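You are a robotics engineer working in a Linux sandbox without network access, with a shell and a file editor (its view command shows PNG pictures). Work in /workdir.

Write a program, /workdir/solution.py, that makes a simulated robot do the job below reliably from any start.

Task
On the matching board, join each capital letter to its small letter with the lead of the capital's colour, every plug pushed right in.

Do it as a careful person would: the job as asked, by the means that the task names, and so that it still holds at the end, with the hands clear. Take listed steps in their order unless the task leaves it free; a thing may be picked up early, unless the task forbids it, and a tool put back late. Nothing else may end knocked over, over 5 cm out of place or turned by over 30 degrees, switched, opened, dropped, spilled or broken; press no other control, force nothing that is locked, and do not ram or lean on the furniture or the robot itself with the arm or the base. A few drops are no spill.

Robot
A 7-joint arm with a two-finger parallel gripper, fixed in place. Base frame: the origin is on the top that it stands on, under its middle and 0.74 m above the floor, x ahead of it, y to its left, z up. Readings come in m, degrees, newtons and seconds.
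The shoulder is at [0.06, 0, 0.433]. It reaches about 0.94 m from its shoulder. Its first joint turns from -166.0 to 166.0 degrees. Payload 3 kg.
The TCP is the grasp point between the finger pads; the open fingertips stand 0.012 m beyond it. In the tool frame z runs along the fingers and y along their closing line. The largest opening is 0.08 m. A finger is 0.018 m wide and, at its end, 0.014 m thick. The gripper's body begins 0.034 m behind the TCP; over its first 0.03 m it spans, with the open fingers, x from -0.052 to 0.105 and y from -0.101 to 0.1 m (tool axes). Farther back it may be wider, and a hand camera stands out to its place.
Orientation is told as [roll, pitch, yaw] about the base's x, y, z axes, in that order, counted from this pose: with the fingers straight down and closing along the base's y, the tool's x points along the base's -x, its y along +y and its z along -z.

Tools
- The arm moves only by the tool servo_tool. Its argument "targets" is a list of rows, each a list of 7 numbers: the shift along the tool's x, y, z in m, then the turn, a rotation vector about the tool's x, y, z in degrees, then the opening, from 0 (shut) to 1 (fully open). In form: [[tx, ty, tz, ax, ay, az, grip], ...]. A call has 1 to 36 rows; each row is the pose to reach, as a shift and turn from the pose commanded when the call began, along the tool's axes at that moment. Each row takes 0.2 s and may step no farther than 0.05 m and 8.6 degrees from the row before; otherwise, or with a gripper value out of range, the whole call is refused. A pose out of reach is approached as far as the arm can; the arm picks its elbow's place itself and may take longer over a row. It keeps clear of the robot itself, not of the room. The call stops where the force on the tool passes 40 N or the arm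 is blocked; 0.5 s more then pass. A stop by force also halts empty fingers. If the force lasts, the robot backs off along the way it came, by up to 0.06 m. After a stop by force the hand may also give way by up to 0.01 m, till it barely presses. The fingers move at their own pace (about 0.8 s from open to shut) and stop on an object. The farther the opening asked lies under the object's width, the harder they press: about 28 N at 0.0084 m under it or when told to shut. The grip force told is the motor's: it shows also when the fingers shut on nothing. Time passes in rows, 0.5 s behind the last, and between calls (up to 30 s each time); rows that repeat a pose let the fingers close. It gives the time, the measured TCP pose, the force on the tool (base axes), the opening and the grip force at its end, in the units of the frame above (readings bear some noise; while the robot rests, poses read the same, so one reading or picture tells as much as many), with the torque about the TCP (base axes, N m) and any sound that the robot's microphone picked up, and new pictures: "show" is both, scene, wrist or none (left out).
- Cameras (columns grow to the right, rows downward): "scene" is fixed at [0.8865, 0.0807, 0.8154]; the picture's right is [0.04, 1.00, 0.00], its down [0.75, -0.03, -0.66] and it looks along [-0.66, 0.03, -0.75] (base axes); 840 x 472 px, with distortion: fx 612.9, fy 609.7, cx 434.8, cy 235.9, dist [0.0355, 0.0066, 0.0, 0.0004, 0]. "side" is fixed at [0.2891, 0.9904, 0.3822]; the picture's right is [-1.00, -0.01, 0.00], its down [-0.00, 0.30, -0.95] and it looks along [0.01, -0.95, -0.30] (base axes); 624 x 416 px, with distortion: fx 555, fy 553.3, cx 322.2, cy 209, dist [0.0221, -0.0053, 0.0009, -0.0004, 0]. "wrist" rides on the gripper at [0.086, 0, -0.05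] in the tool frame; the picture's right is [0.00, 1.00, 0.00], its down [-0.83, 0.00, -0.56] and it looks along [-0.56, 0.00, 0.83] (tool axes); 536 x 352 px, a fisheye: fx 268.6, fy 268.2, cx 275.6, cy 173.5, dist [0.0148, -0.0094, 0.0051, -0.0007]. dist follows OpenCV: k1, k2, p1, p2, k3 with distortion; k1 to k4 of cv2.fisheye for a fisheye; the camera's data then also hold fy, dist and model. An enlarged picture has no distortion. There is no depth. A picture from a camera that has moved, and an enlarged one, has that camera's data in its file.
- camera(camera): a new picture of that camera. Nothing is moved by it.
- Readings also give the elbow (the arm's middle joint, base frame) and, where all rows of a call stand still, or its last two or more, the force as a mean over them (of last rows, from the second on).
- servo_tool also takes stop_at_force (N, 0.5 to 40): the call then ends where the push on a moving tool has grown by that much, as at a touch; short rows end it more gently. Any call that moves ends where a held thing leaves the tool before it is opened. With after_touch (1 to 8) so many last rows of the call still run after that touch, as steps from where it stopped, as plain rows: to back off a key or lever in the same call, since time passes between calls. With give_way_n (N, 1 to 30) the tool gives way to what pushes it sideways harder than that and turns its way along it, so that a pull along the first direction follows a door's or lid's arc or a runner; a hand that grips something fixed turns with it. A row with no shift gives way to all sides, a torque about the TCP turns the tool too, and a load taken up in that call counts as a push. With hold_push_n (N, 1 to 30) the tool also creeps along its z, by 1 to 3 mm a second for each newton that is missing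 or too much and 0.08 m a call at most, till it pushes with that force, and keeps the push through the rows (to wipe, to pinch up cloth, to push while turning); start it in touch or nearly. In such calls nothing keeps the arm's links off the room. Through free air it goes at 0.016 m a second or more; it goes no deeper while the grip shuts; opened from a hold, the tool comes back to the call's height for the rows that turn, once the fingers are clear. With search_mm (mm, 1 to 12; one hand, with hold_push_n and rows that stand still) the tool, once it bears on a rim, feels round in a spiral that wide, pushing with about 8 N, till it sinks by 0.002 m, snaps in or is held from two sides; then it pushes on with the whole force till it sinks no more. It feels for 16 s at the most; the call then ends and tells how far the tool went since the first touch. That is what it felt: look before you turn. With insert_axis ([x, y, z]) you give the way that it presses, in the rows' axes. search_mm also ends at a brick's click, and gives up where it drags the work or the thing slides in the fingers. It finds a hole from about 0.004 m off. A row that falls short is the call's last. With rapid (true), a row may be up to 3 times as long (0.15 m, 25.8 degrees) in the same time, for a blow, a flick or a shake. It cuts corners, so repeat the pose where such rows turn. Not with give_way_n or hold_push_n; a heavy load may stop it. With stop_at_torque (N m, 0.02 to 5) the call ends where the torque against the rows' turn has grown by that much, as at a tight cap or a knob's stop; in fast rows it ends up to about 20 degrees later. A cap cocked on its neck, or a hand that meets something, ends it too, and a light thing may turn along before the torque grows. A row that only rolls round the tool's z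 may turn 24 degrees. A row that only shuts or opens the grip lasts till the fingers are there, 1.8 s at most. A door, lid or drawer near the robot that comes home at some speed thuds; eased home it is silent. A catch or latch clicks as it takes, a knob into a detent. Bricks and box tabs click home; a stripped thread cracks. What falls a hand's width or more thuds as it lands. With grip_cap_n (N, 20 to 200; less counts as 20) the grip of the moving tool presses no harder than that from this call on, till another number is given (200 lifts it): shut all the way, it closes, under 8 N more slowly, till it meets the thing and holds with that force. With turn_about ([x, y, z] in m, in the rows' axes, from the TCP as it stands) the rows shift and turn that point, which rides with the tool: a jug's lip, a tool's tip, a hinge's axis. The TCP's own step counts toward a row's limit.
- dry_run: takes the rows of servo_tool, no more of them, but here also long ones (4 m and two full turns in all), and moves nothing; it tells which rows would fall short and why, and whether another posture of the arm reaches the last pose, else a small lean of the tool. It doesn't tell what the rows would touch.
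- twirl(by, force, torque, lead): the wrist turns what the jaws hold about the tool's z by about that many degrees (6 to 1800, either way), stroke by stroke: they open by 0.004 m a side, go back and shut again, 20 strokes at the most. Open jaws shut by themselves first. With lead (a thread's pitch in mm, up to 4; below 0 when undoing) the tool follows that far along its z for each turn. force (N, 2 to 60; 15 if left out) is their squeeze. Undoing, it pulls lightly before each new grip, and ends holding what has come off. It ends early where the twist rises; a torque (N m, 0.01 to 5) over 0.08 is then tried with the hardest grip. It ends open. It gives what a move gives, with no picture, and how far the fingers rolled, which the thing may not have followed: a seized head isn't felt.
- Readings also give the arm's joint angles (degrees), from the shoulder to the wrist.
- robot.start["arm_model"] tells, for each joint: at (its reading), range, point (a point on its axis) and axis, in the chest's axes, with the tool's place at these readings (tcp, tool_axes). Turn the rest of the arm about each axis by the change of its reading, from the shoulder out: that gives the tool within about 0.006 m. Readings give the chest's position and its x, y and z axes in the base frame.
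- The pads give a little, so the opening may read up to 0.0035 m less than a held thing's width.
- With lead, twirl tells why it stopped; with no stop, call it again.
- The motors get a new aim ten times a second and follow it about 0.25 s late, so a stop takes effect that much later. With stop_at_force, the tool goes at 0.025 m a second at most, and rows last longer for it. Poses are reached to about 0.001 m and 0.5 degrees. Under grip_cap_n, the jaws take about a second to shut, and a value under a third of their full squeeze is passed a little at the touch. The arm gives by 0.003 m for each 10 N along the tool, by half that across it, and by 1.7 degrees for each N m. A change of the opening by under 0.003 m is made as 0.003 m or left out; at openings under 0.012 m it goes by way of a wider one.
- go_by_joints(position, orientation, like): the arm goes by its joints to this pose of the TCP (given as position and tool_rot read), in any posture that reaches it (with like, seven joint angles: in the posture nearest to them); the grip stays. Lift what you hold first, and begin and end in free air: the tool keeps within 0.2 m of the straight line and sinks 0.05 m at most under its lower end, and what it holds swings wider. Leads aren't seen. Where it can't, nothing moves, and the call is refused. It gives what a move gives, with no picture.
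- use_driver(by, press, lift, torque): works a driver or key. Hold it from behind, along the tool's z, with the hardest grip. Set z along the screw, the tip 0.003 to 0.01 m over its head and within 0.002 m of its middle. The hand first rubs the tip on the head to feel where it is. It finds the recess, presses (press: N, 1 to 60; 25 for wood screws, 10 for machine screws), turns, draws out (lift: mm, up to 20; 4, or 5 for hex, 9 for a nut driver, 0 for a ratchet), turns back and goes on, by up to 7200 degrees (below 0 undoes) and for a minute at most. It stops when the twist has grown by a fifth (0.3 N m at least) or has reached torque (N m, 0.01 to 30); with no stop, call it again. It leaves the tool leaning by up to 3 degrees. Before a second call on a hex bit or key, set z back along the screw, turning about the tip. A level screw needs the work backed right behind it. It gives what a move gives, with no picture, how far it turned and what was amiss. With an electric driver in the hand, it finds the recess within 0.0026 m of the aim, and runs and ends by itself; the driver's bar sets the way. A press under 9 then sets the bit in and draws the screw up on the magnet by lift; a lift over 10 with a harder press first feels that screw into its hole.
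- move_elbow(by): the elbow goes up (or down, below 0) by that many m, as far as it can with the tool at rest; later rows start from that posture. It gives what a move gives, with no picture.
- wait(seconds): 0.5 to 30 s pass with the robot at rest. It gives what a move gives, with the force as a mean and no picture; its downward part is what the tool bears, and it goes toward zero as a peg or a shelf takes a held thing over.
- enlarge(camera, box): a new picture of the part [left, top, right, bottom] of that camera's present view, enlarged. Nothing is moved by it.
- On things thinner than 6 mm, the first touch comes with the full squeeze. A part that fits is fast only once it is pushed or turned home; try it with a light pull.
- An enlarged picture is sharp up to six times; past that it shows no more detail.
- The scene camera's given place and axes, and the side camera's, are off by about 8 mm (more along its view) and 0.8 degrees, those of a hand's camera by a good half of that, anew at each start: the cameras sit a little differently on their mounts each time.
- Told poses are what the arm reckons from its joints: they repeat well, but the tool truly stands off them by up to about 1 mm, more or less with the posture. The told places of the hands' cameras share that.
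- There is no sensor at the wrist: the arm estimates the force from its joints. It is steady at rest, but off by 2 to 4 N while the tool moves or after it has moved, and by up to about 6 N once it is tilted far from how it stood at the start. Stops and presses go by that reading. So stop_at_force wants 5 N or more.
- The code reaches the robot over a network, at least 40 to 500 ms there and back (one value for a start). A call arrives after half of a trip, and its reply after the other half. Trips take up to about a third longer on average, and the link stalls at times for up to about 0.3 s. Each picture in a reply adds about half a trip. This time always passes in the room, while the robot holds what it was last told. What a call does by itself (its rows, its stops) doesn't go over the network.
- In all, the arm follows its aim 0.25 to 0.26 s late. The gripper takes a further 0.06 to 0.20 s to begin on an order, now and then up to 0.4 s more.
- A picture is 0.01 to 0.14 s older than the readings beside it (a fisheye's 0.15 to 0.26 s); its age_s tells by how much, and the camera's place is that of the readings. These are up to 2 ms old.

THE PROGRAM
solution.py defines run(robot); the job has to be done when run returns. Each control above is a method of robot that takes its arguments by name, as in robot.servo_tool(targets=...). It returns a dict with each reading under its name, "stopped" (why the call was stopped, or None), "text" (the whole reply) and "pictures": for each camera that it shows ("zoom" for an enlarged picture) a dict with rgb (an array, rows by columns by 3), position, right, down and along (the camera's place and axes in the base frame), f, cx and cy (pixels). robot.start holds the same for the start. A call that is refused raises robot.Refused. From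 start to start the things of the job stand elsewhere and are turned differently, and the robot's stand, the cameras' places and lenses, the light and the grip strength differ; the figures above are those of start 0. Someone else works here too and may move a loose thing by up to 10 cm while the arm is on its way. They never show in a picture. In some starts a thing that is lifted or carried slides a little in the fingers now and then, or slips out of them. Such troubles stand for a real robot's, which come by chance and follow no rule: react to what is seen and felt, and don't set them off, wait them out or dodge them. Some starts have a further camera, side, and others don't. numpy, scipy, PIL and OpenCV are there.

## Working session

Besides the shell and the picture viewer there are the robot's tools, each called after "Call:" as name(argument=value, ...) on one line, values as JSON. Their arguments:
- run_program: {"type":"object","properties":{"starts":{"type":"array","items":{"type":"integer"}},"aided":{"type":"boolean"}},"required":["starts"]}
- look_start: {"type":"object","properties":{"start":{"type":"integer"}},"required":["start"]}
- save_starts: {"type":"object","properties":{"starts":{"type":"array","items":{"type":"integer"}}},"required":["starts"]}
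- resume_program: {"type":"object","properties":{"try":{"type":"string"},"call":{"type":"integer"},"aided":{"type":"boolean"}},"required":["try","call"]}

Start 0 reads:
clock: 0.0
position: [0.4894, 0.2716, 0.3241]
tool_rot: [0.0, 0.0, 0.0]
wrist_force: [0.0, 0.0, 0.0]
ft_torque: [0.0, 0.0, 0.0]
finger_gap: 0.08
finger_force: 0.1
joint angles: [31.9, 1.7, 0.4, 133.7, 0.0, 44.6, 32.3]
elbow: [0.138, 0.0491, 0.746]
chest position: [0.0002, -0.0001, 0.4329]
chest axes: [[1.0, -0.0002, 0.0], [0.0002, 1.0, 0.0], [0.0, 0.0, 1.0]]
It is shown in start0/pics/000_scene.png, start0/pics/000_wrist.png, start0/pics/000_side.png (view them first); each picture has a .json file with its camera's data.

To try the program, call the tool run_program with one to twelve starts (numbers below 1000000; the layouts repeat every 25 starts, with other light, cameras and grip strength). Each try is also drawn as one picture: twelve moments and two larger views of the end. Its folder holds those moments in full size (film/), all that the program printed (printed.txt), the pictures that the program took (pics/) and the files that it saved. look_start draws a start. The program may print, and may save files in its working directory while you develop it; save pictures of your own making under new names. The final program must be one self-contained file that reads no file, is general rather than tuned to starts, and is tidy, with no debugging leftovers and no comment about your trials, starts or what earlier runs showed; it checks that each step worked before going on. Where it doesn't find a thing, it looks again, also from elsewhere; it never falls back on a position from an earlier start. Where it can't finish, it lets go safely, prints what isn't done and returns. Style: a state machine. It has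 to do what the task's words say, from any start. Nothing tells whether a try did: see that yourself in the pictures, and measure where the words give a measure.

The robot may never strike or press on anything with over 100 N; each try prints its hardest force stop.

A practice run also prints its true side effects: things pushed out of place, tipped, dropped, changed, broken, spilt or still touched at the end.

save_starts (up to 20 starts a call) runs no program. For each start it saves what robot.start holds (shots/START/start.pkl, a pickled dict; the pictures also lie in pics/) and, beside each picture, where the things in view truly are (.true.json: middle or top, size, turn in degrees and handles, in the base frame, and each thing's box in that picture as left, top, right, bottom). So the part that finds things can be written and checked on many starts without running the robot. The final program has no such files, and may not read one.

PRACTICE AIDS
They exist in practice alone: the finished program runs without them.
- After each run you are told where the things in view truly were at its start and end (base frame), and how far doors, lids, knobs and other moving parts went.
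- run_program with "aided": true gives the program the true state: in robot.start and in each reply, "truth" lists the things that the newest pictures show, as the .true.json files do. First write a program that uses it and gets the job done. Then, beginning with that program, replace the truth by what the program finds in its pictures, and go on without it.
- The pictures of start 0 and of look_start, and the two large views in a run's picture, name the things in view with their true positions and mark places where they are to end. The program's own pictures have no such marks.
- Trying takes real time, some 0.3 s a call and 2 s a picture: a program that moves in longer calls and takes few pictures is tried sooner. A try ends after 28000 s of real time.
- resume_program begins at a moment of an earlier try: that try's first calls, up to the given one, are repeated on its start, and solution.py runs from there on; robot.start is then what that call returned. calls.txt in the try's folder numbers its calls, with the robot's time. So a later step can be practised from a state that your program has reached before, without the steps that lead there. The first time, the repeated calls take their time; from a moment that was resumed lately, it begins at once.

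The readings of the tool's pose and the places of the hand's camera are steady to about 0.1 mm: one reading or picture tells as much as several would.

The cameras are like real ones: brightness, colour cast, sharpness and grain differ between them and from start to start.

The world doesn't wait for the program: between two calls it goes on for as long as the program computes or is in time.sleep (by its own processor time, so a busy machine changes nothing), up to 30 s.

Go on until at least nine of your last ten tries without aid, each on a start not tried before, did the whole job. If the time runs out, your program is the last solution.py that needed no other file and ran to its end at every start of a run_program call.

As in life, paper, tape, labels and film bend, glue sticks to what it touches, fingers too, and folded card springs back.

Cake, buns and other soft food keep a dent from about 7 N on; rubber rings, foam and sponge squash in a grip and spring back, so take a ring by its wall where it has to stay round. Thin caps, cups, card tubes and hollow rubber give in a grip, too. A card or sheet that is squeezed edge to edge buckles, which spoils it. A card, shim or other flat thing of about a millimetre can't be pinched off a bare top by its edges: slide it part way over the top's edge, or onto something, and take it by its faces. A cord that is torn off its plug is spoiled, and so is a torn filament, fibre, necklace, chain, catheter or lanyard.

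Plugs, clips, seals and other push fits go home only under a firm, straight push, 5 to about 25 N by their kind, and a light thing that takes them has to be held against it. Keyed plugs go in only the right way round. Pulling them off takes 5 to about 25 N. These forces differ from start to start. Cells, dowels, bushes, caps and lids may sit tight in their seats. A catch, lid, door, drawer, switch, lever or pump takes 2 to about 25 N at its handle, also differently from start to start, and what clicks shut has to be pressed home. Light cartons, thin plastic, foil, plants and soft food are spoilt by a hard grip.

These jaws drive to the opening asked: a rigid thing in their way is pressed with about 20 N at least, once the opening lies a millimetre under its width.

```bash
cd /workdir; ls -laR . | head -50; cat start0/pics/*.json; nproc; free -g; python3 -V
```

```text
.:
total 16
drwxr-xr-x  4 agent agent 4096 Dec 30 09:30 .
drwxr-xr-x 22 root  root  4096 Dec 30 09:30 ..
drwxr-xr-x  2 agent agent 4096 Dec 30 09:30 pics
drwxr-xr-x  3 agent agent 4096 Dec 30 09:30 start0

./pics:
total 8
drwxr-xr-x 2 agent agent 4096 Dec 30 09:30 .
drwxr-xr-x 4 agent agent 4096 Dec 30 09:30 ..

./start0:
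total 12
drwxr-xr-x 3 agent agent 4096 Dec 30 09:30 .
drwxr-xr-x 4 agent agent 4096 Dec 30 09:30 ..
drwxr-xr-x 2 agent agent 4096 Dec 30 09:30 pics

./start0/pics:
total 1100
drwxr-xr-x 2 agent agent   4096 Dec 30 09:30 .
drwxr-xr-x 3 agent agent   4096 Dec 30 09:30 ..
-rw-r--r-- 1 agent agent    271 Jan  1  1970 000_scene.json
-rw-r--r-- 1 agent agent 478906 Jan  1  1970 000_scene.png
-rw-r--r-- 1 agent agent    275 Jan  1  1970 000_side.json
-rw-r--r-- 1 agent agent 364755 Jan  1  1970 000_side.png
-rw-r--r-- 1 agent agent    274 Jan  1  1970 000_wrist.json
-rw-r--r-- 1 agent agent 254560 Jan  1  1970 000_wrist.png
{"position": [0.8865, 0.0807, 0.8154], "right": [0.0396, 0.9992, 0.0], "down": [0.7506, -0.0298, -0.6601], "along": [-0.6596, 0.0262, -0.7512], "f": 612.9, "cx": 434.8, "cy": 235.9, "fy": 609.7, "dist": [0.0355, 0.0066, 0.0, 0.0004, 0], "model": "radial", "age_s": 0.045}{"position": [0.2891, 0.9904, 0.3822], "right": [-1.0, -0.0093, 0.0], "down": [-0.0028, 0.2991, -0.9542], "along": [0.0089, -0.9542, -0.2991], "f": 555.0, "cx": 322.2, "cy": 209.0, "fy": 553.3, "dist": [0.0221, -0.0053, 0.0009, -0.0004, 0], "model": "radial", "age_s": 0.023}{"position": [0.4032, 0.2707, 0.3743], "right": [-0.0002, 1.0, -0.0006], "down": [0.8277, 0.0004, 0.5612], "along": [0.5612, -0.0004, -0.8277], "f": 268.6, "cx": 275.6, "cy": 173.5, "fy": 268.2, "dist": [0.0148, -0.0094, 0.0051, -0.0007], "model": "fisheye", "age_s": 0.208}2
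               total        used        free      shared  buff/cache   available
Mem:               3           0           3           0           0           3
Swap:              0           0           0
Python 3.13.15
```

View /workdir/start0/pics/000_scene.png

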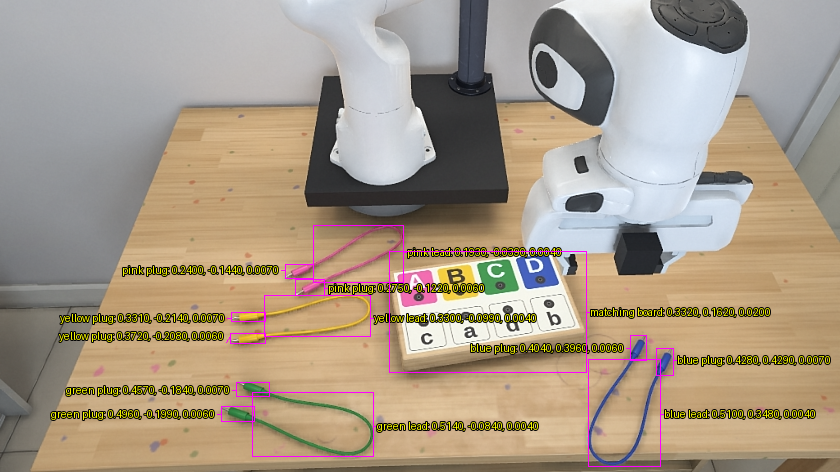

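View /workdir/start0/pics/000_wrist.png

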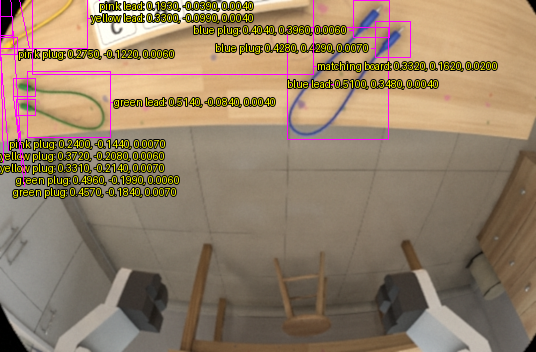

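View /workdir/start0/pics/000_side.png

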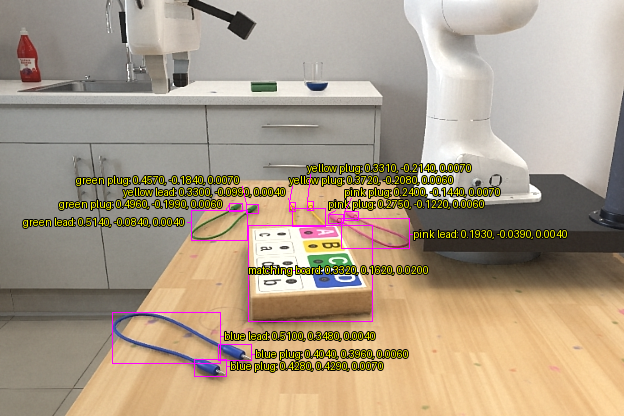

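Call:
save_starts(starts=[0,1,2,3,4,5,6,7,8,9,10,11,12,13,14,15,16,17,18,19])

```text
shots/0: start.pkl, pics/000_scene.true.json, pics/000_wrist.true.json, pics/000_side.true.json
shots/1: start.pkl, pics/000_scene.true.json, pics/000_wrist.true.json, pics/000_side.true.json
shots/2: start.pkl, pics/000_scene.true.json, pics/000_wrist.true.json, pics/000_side.true.json
shots/3: start.pkl, pics/000_scene.true.json, pics/000_wrist.true.json, pics/000_side.true.json
shots/4: start.pkl, pics/000_scene.true.json, pics/000_wrist.true.json, pics/000_side.true.json
shots/5: start.pkl, pics/000_scene.true.json, pics/000_wrist.true.json, pics/000_side.true.json
shots/6: start.pkl, pics/000_scene.true.json, pics/000_wrist.true.json, pics/000_side.true.json
shots/7: start.pkl, pics/000_scene.true.json, pics/000_wrist.true.json, pics/000_side.true.json
shots/8: start.pkl, pics/000_scene.true.json, pics/000_wrist.true.json, pics/000_side.true.json
shots/9: start.pkl, pics/000_scene.true.json, pics/000_wrist.true.json, pics/000_side.true.json
shots/10: start.pkl, pics/000_scene.true.json, pics/000_wrist.true.json, pics/000_side.true.json
shots/11: start.pkl, pics/000_scene.true.json, pics/000_wrist.true.json, pics/000_side.true.json
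shots/12: start.pkl, pics/000_scene.true.json, pics/000_wrist.true.json, pics/000_side.true.json
shots/13: start.pkl, pics/000_scene.true.json, pics/000_wrist.true.json, pics/000_side.true.json
shots/14: start.pkl, pics/000_scene.true.json, pics/000_wrist.true.json, pics/000_side.true.json
shots/15: start.pkl, pics/000_scene.true.json, pics/000_wrist.true.json, pics/000_side.true.json
shots/16: start.pkl, pics/000_scene.true.json, pics/000_wrist.true.json, pics/000_side.true.json
shots/17: start.pkl, pics/000_scene.true.json, pics/000_wrist.true.json, pics/000_side.true.json
shots/18: start.pkl, pics/000_scene.true.json, pics/000_wrist.true.json, pics/000_side.true.json
shots/19: start.pkl, pics/000_scene.true.json, pics/000_wrist.true.json, pics/000_side.true.json
```

```bash
cd /workdir; ls -R . | head -60
```

```text
.:
pics
shots
start0

./pics:

./shots:
0
1
10
11
12
13
14
15
16
17
18
19
2
3
4
5
6
7
8
9

./shots/0:
pics
start.pkl

./shots/0/pics:
000_scene.json
000_scene.png
000_scene.true.json
000_side.json
000_side.png
000_side.true.json
000_wrist.json
000_wrist.png
000_wrist.true.json

./shots/1:
pics
start.pkl

./shots/1/pics:
000_scene.json
000_scene.png
000_scene.true.json
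000_side.json
000_side.png
000_side.true.json
000_wrist.json
000_wrist.png
000_wrist.true.json

./shots/10:
```

Call:
save_starts(starts=[20,21,22,23,24])

```text
shots/20: start.pkl, pics/000_scene.true.json, pics/000_wrist.true.json, pics/000_side.true.json
shots/21: start.pkl, pics/000_scene.true.json, pics/000_wrist.true.json, pics/000_side.true.json
shots/22: start.pkl, pics/000_scene.true.json, pics/000_wrist.true.json, pics/000_side.true.json
shots/23: start.pkl, pics/000_scene.true.json, pics/000_wrist.true.json, pics/000_side.true.json
shots/24: start.pkl, pics/000_scene.true.json, pics/000_wrist.true.json, pics/000_side.true.json
```

```bash
cd /workdir; cat shots/0/pics/000_scene.true.json; python3 -c "
import pickle
s=pickle.load(open('shots/0/start.pkl','rb'))
for k,v in s.items():
    if k=='pictures':
        for c,p in v.items(): print(c,{a:(b if a!='rgb' else b.shape) for a,b in p.items()})
    else: print(k,repr(v))
"
```

```text
{"time_s": 0.0, "things": [{"name": "pink lead", "centre": [0.193, -0.039, 0.004], "corners": [[0.262, -0.102, 0.006], [0.168, 0.03, 0.002], [0.138, 0.008, 0.002], [0.227, -0.124, 0.005]], "top_z": 0.006, "box": [313, 225, 403, 282]}, {"name": "pink plug", "centre": [0.275, -0.122, 0.006], "size": [0.012, 0.012, 0.052], "yaw": 33.0, "tilt": 90, "foot_top_z": [-0.003, 0.014], "box": [295, 279, 324, 295]}, {"name": "pink plug", "centre": [0.24, -0.144, 0.007], "size": [0.012, 0.012, 0.052], "yaw": 30.0, "tilt": 93, "foot_top_z": [-0.003, 0.016], "box": [285, 264, 313, 278]}, {"name": "yellow lead", "centre": [0.33, -0.099, 0.004], "corners": [[0.367, -0.184, 0.006], [0.333, -0.025, 0.002], [0.297, -0.033, 0.002], [0.327, -0.19, 0.005]], "top_z": 0.006, "box": [264, 295, 370, 336]}, {"name": "yellow plug", "centre": [0.372, -0.208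, 0.006], "size": [0.012, 0.012, 0.052], "yaw": 9.0, "tilt": 90, "foot_top_z": [-0.003, 0.014], "box": [230, 333, 265, 343]}, {"name": "yellow plug", "centre": [0.331, -0.214, 0.007], "size": [0.012, 0.012, 0.052], "yaw": 7.0, "tilt": 93, "foot_top_z": [-0.003, 0.016], "box": [231, 312, 265, 321]}, {"name": "green lead", "centre": [0.514, -0.084, 0.004], "corners": [[0.554, -0.02, 0.002], [0.519, -0.01, 0.002], [0.466, -0.162, 0.005], [0.504, -0.177, 0.006]], "top_z": 0.006, "box": [252, 392, 373, 456]}, {"name": "green plug", "centre": [0.496, -0.199, 0.006], "size": [0.012, 0.012, 0.052], "yaw": -21.0, "tilt": 90, "foot_top_z": [-0.003, 0.014], "box": [221, 406, 254, 421]}, {"name": "green plug", "centre": [0.457, -0.184, 0.007], "size": [0.012, 0.012, 0.052], "yaw": -23.0, "tilt": 93, "foot_top_z": [-0.003, 0.016], "box": [236, 382, 269, 396]}, {"name": "blue lead", "centre": [0.51, 0.348, 0.004], "corners": [[0.579, 0.324, 0.002], [0.448, 0.415, 0.005], [0.424, 0.382, 0.006], [0.559, 0.293, 0.002]], "top_z": 0.006, "box": [588, 359, 660, 466]}, {"name": "blue plug", "centre": [0.404, 0.396, 0.006], "size": [0.012, 0.012, 0.052], "yaw": -126.0, "tilt": 90, "foot_top_z": [-0.003, 0.014], "box": [630, 335, 646, 360]}, {"name": "blue plug", "centre": [0.428, 0.429, 0.007], "size": [0.012, 0.012, 0.052], "yaw": -128.0, "tilt": 93, "foot_top_z": [-0.003, 0.016], "box": [656, 348, 673, 375]}, {"name": "matching board", "centre": [0.332, 0.162, 0.02], "size": [0.28, 0.17, 0.04], "yaw": 98.0, "tilt": 0, "foot_top_z": [0.0, 0.04], "box": [389, 251, 586, 372]}]}stopped None
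text 'clock: 0.0\nposition: [0.4894, 0.2716, 0.3241]\ntool_rot: [0.0, 0.0, 0.0]\nwrist_force: [0.0, 0.0, 0.0]\nft_torque: [0.0, 0.0, 0.0]\nfinger_gap: 0.08\nfinger_force: 0.1\njoint angles: [31.9, 1.7, 0.4, 133.7, 0.0, 44.6, 32.3]\nelbow: [0.138, 0.0491, 0.746]\nchest position: [0.0002, -0.0001, 0.4329]\nchest axes: [[1.0, -0.0002, 0.0], [0.0002, 1.0, 0.0], [0.0, 0.0, 1.0]]'
clock 0.0
position [0.4894, 0.2716, 0.3241]
tool_rot [0.0, 0.0, 0.0]
wrist_force [0.0, 0.0, 0.0]
ft_torque [0.0, 0.0, 0.0]
finger_gap 0.08
finger_force 0.1
joint angles [31.9, 1.7, 0.4, 133.7, 0.0, 44.6, 32.3]
elbow [0.138, 0.0491, 0.746]
chest position [0.0002, -0.0001, 0.4329]
chest axes [[1.0, -0.0002, 0.0], [0.0002, 1.0, 0.0], [0.0, 0.0, 1.0]]
scene {'position': array([0.8865, 0.0807, 0.8154]), 'right': array([0.0396, 0.9992, 0.    ]), 'down': array([ 0.7506, -0.0298, -0.6601]), 'along': array([-0.6596,  0.0262, -0.7512]), 'f': 612.9, 'cx': 434.8, 'cy': 235.9, 'fy': 609.7, 'dist': array([0.0355, 0.0066, 0.    , 0.0004, 0.    ]), 'model': 'radial', 'age_s': 0.045, 'rgb': (472, 840, 3)}
wrist {'position': array([0.4032, 0.2707, 0.3743]), 'right': array([-2.e-04,  1.e+00, -6.e-04]), 'down': array([8.277e-01, 4.000e-04, 5.612e-01]), 'along': array([ 5.612e-01, -4.000e-04, -8.277e-01]), 'f': 268.6, 'cx': 275.6, 'cy': 173.5, 'fy': 268.2, 'dist': array([ 0.0148, -0.0094,  0.0051, -0.0007]), 'model': 'fisheye', 'age_s': 0.208, 'rgb': (352, 536, 3)}
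side {'position': array([0.2891, 0.9904, 0.3822]), 'right': array([-1.    , -0.0093,  0.    ]), 'down': array([-0.0028,  0.2991, -0.9542]), 'along': array([ 0.0089, -0.9542, -0.2991]), 'f': 555.0, 'cx': 322.2, 'cy': 209.0, 'fy': 553.3, 'dist': array([ 0.0221, -0.0053,  0.0009, -0.0004,  0.    ]), 'model': 'radial', 'age_s': 0.023, 'rgb': (416, 624, 3)}
arm_model {'at': [31.9, 1.68, 0.43, 133.71, -0.02, 44.62, 32.34], 'range': [[-164.0, 164.0], [-99.0, 99.0], [-164.0, 164.0], [6.0, 174.0], [-164.0, 164.0], [-33.0, 179.0], [-209.0, 119.0]], 'point': [[0.06, 0.0, 0.0], [0.06, 0.0, 0.0], [0.0679, 0.0049, 0.3159], [0.1376, 0.049, 0.3135], [0.415, 0.2247, 0.098], [0.415, 0.2247, 0.098], [0.4894, 0.2718, -0.009]], 'axis': [[0.0, 0.0, 1.0], [-0.5285, 0.849, 0.0], [0.0249, 0.0155, 0.9996], [-0.5348, 0.845, 0.0002], [0.5933, 0.3757, -0.7119], [-0.535, 0.8448, 0.0], [-0.0001, -0.0001, -1.0]], 'slides': [False, False, False, False, False, False, False], 'tcp': [0.4893, 0.2718, -0.109], 'tool_axes': [[-1.0, -0.0002, 0.0001], [-0.0002, 1.0, -0.0001], [-0.0001, -0.0001, -1.0]]}
```

```bash
cd /workdir; mkdir -p v; python3 -c "
import pickle,json,cv2,numpy as np
ims=[]
for i in range(25):
    s=pickle.load(open(f'shots/{i}/start.pkl','rb'))
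    t=json.load(open(f'shots/{i}/pics/000_scene.true.json'))
    print(i,s['position'],s['tool_rot'],s['joint angles'],s['chest position'],[k for k in ('scene','side','wrist') if k in s],s['scene']['position'],s['scene']['rgb'].shape,s['wrist']['rgb'].shape,s['wrist']['f'],s['wrist']['model'])
    for th in t['things']:
        if 'lead' not in th['name']: print('    ',th['name'],th['centre'],th.get('size'),th.get('yaw'),th.get('tilt'))
    im=s['scene']['rgb'][:,:,::-1].copy()
    cv2.putText(im,str(i),(10,40),0,1.3,(0,0,255),3)
    ims.append(cv2.resize(im,(840,472)))
for k in range(0,25,6):
    g=ims[k:k+6]
    while len(g)<6:g.append(np.zeros_like(ims[0]))
    cv2.imwrite(f'v/m{k//6}.jpg',np.vstack([np.hstack(g[j:j+2]) for j in (0,2,4)]),[1,92])
" > v/all.txt; grep -v plug v/all.txt; head -30 v/all.txt
```

```text
Traceback (most recent call last):
  File "<string>", line 7, in <module>
    print(i,s['position'],s['tool_rot'],s['joint angles'],s['chest position'],[k for k in ('scene','side','wrist') if k in s],s['scene']['position'],s['scene']['rgb'].shape,s['wrist']['rgb'].shape,s['wrist']['f'],s['wrist']['model'])
                                                                                                                              ~^^^^^^^^^
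KeyError: 'scene'
```

View /workdir/v/m0.jpg

```text
The path /workdir/v/m0.jpg does not exist. Please provide a valid path.
```

```bash
cd /workdir; mkdir -p v; python3 -c "
import pickle
s=pickle.load(open('shots/0/start.pkl','rb'));print(list(s))"; python3 -c "
import pickle,json,cv2,numpy as np
ims=[]
for i in range(25):
    s=pickle.load(open(f'shots/{i}/start.pkl','rb'));P=s['pictures']
    t=json.load(open(f'shots/{i}/pics/000_scene.true.json'))
    print(i,s['position'],s['tool_rot'],s['joint angles'],s['chest position'],list(P),P['scene']['position'],P['scene']['rgb'].shape,P['wrist']['rgb'].shape,P['wrist']['f'],P['wrist']['model'])
    for th in t['things']:
        if 'lead' not in th['name']: print('    ',th['name'],th['centre'],th.get('size'),th.get('yaw'),th.get('tilt'))
    im=P['scene']['rgb'][:,:,::-1].copy()
    cv2.putText(im,str(i),(10,40),0,1.3,(0,0,255),3)
    ims.append(cv2.resize(im,(840,472)))
for k in range(0,25,6):
    g=ims[k:k+6]
    while len(g)<6:g.append(np.zeros_like(ims[0]))
    cv2.imwrite(f'v/m{k//6}.jpg',np.vstack([np.hstack(g[j:j+2]) for j in (0,2,4)]),[1,92])
" > v/all.txt; grep -v plug v/all.txt; head -30 v/all.txt
```

```text
['stopped', 'text', 'clock', 'position', 'tool_rot', 'wrist_force', 'ft_torque', 'finger_gap', 'finger_force', 'joint angles', 'elbow', 'chest position', 'chest axes', 'pictures', 'arm_model']
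0 [0.4894, 0.2716, 0.3241] [0.0, 0.0, 0.0] [31.9, 1.7, 0.4, 133.7, 0.0, 44.6, 32.3] [0.0002, -0.0001, 0.4329] ['scene', 'wrist', 'side'] [0.8865 0.0807 0.8154] (472, 840, 3) (352, 536, 3) 268.6 fisheye
     matching board [0.332, 0.162, 0.02] [0.28, 0.17, 0.04] 98.0 0
1 [0.4853, 0.0506, 0.3263] [0.0, 0.0, 0.0] [5.0, -11.3, 1.8, 148.5, 0.5, 42.8, 6.4] [-0.0, -0.0001, 0.4331] ['scene', 'wrist', 'side'] [0.0308 0.8813 0.5645] (472, 840, 3) (352, 536, 3) 268.6 fisheye
     matching board [0.288, 0.193, 0.02] [0.28, 0.17, 0.04] 89.0 0
2 [0.4714, 0.1145, 0.2618] [0.0, 0.0, 0.0] [14.3, -2.7, 1.3, 151.1, 0.1, 31.6, 15.5] [0.0002, 0.0, 0.4329] ['scene', 'wrist', 'side'] [ 0.6415 -0.9519  0.9594] (472, 840, 3) (352, 536, 3) 268.6 fisheye
     matching board [0.295, 0.149, 0.021] [0.28, 0.17, 0.04] 85.0 1
3 [0.4989, 0.254, 0.293] [0.0, 0.0, -0.1] [30.4, 4.9, -0.3, 135.1, 0.0, 40.0, 30.1] [-0.0, 0.0, 0.4329] ['scene', 'wrist', 'side'] [1.143  0.0909 0.4635] (472, 840, 3) (352, 536, 3) 268.6 fisheye
     matching board [0.247, 0.219, 0.021] [0.28, 0.17, 0.04] 78.0 0
4 [0.467, -0.1314, 0.2963] [0.0, 0.0, 0.0] [25.1, -10.4, -44.2, 149.8, -11.7, 38.3, -9.3] [0.0, 0.0001, 0.4329] ['scene', 'wrist', 'side'] [0.8699 0.663  0.3853] (472, 840, 3) (352, 536, 3) 268.6 fisheye
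5 [0.319, 0.3654, 0.2567] [0.0, 0.0, -0.1] [54.5, 1.1, 0.1, 147.3, 0.0, 31.7, 54.7] [0.0001, -0.0001, 0.433] ['scene', 'wrist', 'side'] [0.9033 0.2037 0.7866] (472, 840, 3) (352, 536, 3) 268.6 fisheye
     matching board [0.243, 0.209, 0.021] [0.28, 0.17, 0.04] 104.0 0
6 [0.3805, -0.2171, 0.2742] [0.0, 0.0, 0.0] [-34.0, -10.8, -0.2, 158.0, -0.1, 32.9, -34.1] [0.0002, 0.0, 0.4328] ['scene', 'wrist', 'side'] [0.5576 0.4279 0.7487] (472, 840, 3) (352, 536, 3) 268.6 fisheye
     matching board [0.296, -0.204, 0.02] [0.28, 0.17, 0.04] 92.0 0
7 [0.4335, 0.0385, 0.3492] [-0.1, 0.1, 0.0] [3.7, -23.5, 2.3, 156.1, 1.2, 47.5, 4.9] [-0.0, -0.0002, 0.433] ['scene', 'wrist', 'side'] [0.9525 0.2602 0.7263] (472, 840, 3) (352, 536, 3) 268.6 fisheye
     matching board [0.246, 0.241, 0.02] [0.28, 0.17, 0.04] 81.0 0
8 [0.4838, -0.039, 0.3509] [0.0, -0.1, -0.1] [-4.8, -14.6, -0.4, 147.6, -0.2, 46.9, -5.1] [-0.0001, -0.0001, 0.433] ['scene', 'wrist', 'side'] [ 1.0681 -0.1538  0.6416] (472, 840, 3) (352, 536, 3) 268.6 fisheye
     matching board [0.287, -0.155, 0.02] [0.28, 0.17, 0.04] 101.0 0
9 [0.4576, -0.2466, 0.2566] [-0.1, 0.0, 0.0] [-31.2, 3.9, -0.6, 143.6, 0.0, 32.5, -31.8] [-0.0001, -0.0, 0.4331] ['scene', 'wrist', 'side'] [ 1.2012 -0.289   0.359 ] (472, 840, 3) (352, 536, 3) 268.6 fisheye
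     matching board [0.284, -0.25, 0.02] [0.28, 0.17, 0.04] 80.0 0
10 [0.3391, -0.4255, 0.3109] [0.0, 0.0, 0.0] [-56.3, 3.1, -0.4, 134.2, 0.0, 42.7, -56.8] [0.0001, -0.0001, 0.433] ['scene', 'wrist', 'side'] [ 0.7256 -0.3086  0.9093] (472, 840, 3) (352, 536, 3) 268.6 fisheye
     matching board [0.292, -0.212, 0.021] [0.28, 0.17, 0.04] 86.0 0
11 [0.3414, 0.2356, 0.3531] [0.0, 0.0, 0.0] [37.2, -25.8, 2.9, 157.4, 1.6, 48.4, 38.7] [-0.0, -0.0002, 0.4331] ['scene', 'wrist', 'side'] [0.9462 0.5319 0.438 ] (472, 840, 3) (352, 536, 3) 268.6 fisheye
     matching board [0.23, 0.221, 0.02] [0.28, 0.17, 0.04] 75.0 0
12 [0.4751, -0.0975, 0.3338] [0.0, 0.0, 0.0] [7.1, -13.3, -20.6, 148.4, -6.7, 44.4, -8.2] [-0.0, -0.0, 0.4329] ['scene', 'wrist', 'side'] [1.1219 0.2487 0.4317] (472, 840, 3) (352, 536, 3) 268.6 fisheye
13 [0.5398, -0.0212, 0.2677] [0.0, 0.0, -0.1] [-22.0, 4.3, 19.3, 141.0, -2.5, 35.0, -0.7] [-0.0, -0.0, 0.4329] ['scene', 'wrist', 'side'] [0.3393 0.9475 0.5533] (472, 840, 3) (352, 536, 3) 268.6 fisheye
     matching board [0.285, 0.221, 0.02] [0.28, 0.17, 0.04] 118.0 0
14 [0.4721, -0.2472, 0.2773] [0.0, 0.0, 0.0] [-30.6, 2.9, -0.3, 140.7, 0.0, 36.4, -30.9] [-0.0, -0.0001, 0.4332] ['scene', 'wrist', 'side'] [1.0324 0.4404 0.3208] (472, 840, 3) (352, 536, 3) 268.6 fisheye
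15 [0.4804, 0.2876, 0.333] [0.0, 0.0, 0.0] [34.3, 1.0, 0.1, 133.1, 0.0, 46.0, 34.4] [0.0, 0.0001, 0.4331] ['scene', 'wrist', 'side'] [1.0149 0.3158 0.6737] (472, 840, 3) (352, 536, 3) 268.6 fisheye
     matching board [0.27, 0.217, 0.02] [0.28, 0.17, 0.04] 90.0 0
16 [0.2441, 0.4842, 0.3234] [0.1, -0.1, -0.1] [68.1, 3.2, 1.2, 131.9, -0.2, 44.8, 69.4] [-0.0001, 0.0001, 0.4329] ['scene', 'wrist', 'side'] [1.0259 0.4075 0.5274] (472, 840, 3) (352, 536, 3) 268.6 fisheye
     matching board [0.237, 0.25, 0.021] [0.28, 0.17, 0.04] 105.0 0
17 [0.484, -0.0399, 0.262] [0.0, -0.1, 0.0] [40.0, -4.2, -46.2, 151.3, -5.8, 31.7, -1.2] [0.0001, -0.0, 0.4331] ['scene', 'wrist', 'side'] [0.6754 0.5168 0.8319] (472, 840, 3) (352, 536, 3) 268.6 fisheye
     matching board [0.282, 0.207, 0.021] [0.28, 0.17, 0.04] 114.0 1
18 [0.4814, 0.0621, 0.3133] [0.0, 0.0, -0.1] [6.0, -10.2, 2.4, 149.6, 0.7, 40.5, 8.0] [-0.0001, 0.0, 0.4328] ['scene', 'wrist', 'side'] [0.9824 0.3429 0.7361] (472, 840, 3) (352, 536, 3) 268.6 fisheye
     matching board [0.303, 0.27, 0.021] [0.28, 0.17, 0.04] 64.0 0
19 [0.2124, -0.4993, 0.2674] [0.0, 0.0, 0.0] [-72.0, 10.0, -1.0, 132.8, 0.3, 37.3, -73.2] [0.0001, -0.0, 0.4331] ['scene', 'wrist', 'side'] [0.8091 0.3087 0.6586] (472, 840, 3) (352, 536, 3) 268.6 fisheye
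     matching board [0.267, -0.16, 0.02] [0.28, 0.17, 0.04] 86.0 0
20 [0.4261, -0.1052, 0.3375] [0.0, 0.0, 0.0] [-8.9, -21.3, -7.4, 156.1, -3.8, 45.1, -13.2] [0.0002, -0.0, 0.433] ['scene', 'wrist', 'side'] [0.6685 0.6579 0.7444] (472, 840, 3) (352, 536, 3) 268.6 fisheye
21 [0.3753, -0.3066, 0.3206] [0.0, 0.0, 0.0] [-43.9, -8.7, -0.3, 146.7, -0.1, 42.0, -44.1] [-0.0002, -0.0, 0.4329] ['scene', 'wrist', 'side'] [0.9405 0.0299 0.7433] (472, 840, 3) (352, 536, 3) 268.6 fisheye
     matching board [0.283, -0.158, 0.02] [0.28, 0.17, 0.04] 77.0 0
22 [0.0646, -0.4228, 0.3591] [-0.2, 0.0, 0.0] [-89.1, -16.0, -0.3, 147.7, -0.1, 48.1, -89.3] [0.0001, 0.0001, 0.433] ['scene', 'wrist', 'side'] [1.0196 0.1594 0.433 ] (472, 840, 3) (352, 536, 3) 268.6 fisheye
23 [0.4476, -0.1874, 0.2824] [0.0, 0.0, 0.0] [-23.7, -5.2, -2.2, 149.9, -0.4, 35.3, -25.6] [-0.0004, 0.0, 0.433] ['scene', 'wrist', 'side'] [0.9499 0.5252 0.5799] (472, 840, 3) (352, 536, 3) 268.6 fisheye
24 [0.5558, -0.029, 0.357] [0.0, -0.1, 0.1] [27.7, -3.8, -30.9, 134.2, -2.6, 49.1, -1.5] [0.0, 0.0001, 0.433] ['scene', 'wrist', 'side'] [0.8152 0.6144 0.6465] (472, 840, 3) (352, 536, 3) 268.6 fisheye
0 [0.4894, 0.2716, 0.3241] [0.0, 0.0, 0.0] [31.9, 1.7, 0.4, 133.7, 0.0, 44.6, 32.3] [0.0002, -0.0001, 0.4329] ['scene', 'wrist', 'side'] [0.8865 0.0807 0.8154] (472, 840, 3) (352, 536, 3) 268.6 fisheye
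     pink plug [0.275, -0.122, 0.006] [0.012, 0.012, 0.052] 33.0 90
     pink plug [0.24, -0.144, 0.007] [0.012, 0.012, 0.052] 30.0 93
     yellow plug [0.372, -0.208, 0.006] [0.012, 0.012, 0.052] 9.0 90
     yellow plug [0.331, -0.214, 0.007] [0.012, 0.012, 0.052] 7.0 93
     green plug [0.496, -0.199, 0.006] [0.012, 0.012, 0.052] -21.0 90
     green plug [0.457, -0.184, 0.007] [0.012, 0.012, 0.052] -23.0 93
     blue plug [0.404, 0.396, 0.006] [0.012, 0.012, 0.052] -126.0 90
     blue plug [0.428, 0.429, 0.007] [0.012, 0.012, 0.052] -128.0 93
     matching board [0.332, 0.162, 0.02] [0.28, 0.17, 0.04] 98.0 0
1 [0.4853, 0.0506, 0.3263] [0.0, 0.0, 0.0] [5.0, -11.3, 1.8, 148.5, 0.5, 42.8, 6.4] [-0.0, -0.0001, 0.4331] ['scene', 'wrist', 'side'] [0.0308 0.8813 0.5645] (472, 840, 3) (352, 536, 3) 268.6 fisheye
     pink plug [0.296, -0.181, 0.006] [0.012, 0.012, 0.052] 31.0 90
     pink plug [0.26, -0.202, 0.007] [0.012, 0.012, 0.052] 28.0 93
     yellow plug [0.366, -0.269, 0.006] [0.012, 0.012, 0.052] -9.0 90
     yellow plug [0.325, -0.262, 0.007] [0.012, 0.012, 0.052] -12.0 93
     green plug [0.478, -0.246, 0.006] [0.012, 0.012, 0.052] -7.0 90
     green plug [0.437, -0.241, 0.007] [0.012, 0.012, 0.052] -9.0 93
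     blue plug [0.423, 0.343, 0.006] [0.012, 0.012, 0.052] -73.0 90
     blue plug [0.412, 0.382, 0.006] [0.012, 0.012, 0.052] -75.0 92
     matching board [0.288, 0.193, 0.02] [0.28, 0.17, 0.04] 89.0 0
2 [0.4714, 0.1145, 0.2618] [0.0, 0.0, 0.0] [14.3, -2.7, 1.3, 151.1, 0.1, 31.6, 15.5] [0.0002, 0.0, 0.4329] ['scene', 'wrist', 'side'] [ 0.6415 -0.9519  0.9594] (472, 840, 3) (352, 536, 3) 268.6 fisheye
     pink plug [0.273, -0.09, 0.01] [0.012, 0.012, 0.052] -44.0 93
     pink plug [0.258, -0.081, 0.006] [0.012, 0.012, 0.052] 8.0 87
     yellow plug [0.31, -0.243, 0.006] [0.012, 0.012, 0.052] 8.0 90
     yellow plug [0.27, -0.251, 0.006] [0.012, 0.012, 0.052] 12.0 90
     green plug [0.445, -0.224, 0.006] [0.012, 0.012, 0.052] -10.0 90
     green plug [0.405, -0.217, 0.007] [0.012, 0.012, 0.052] -13.0 93
     blue plug [0.382, 0.355, 0.006] [0.012, 0.012, 0.052] -72.0 90
     blue plug [0.369, 0.394, 0.007] [0.012, 0.012, 0.052] -74.0 93
     matching board [0.295, 0.149, 0.021] [0.28, 0.17, 0.04] 85.0 1
```

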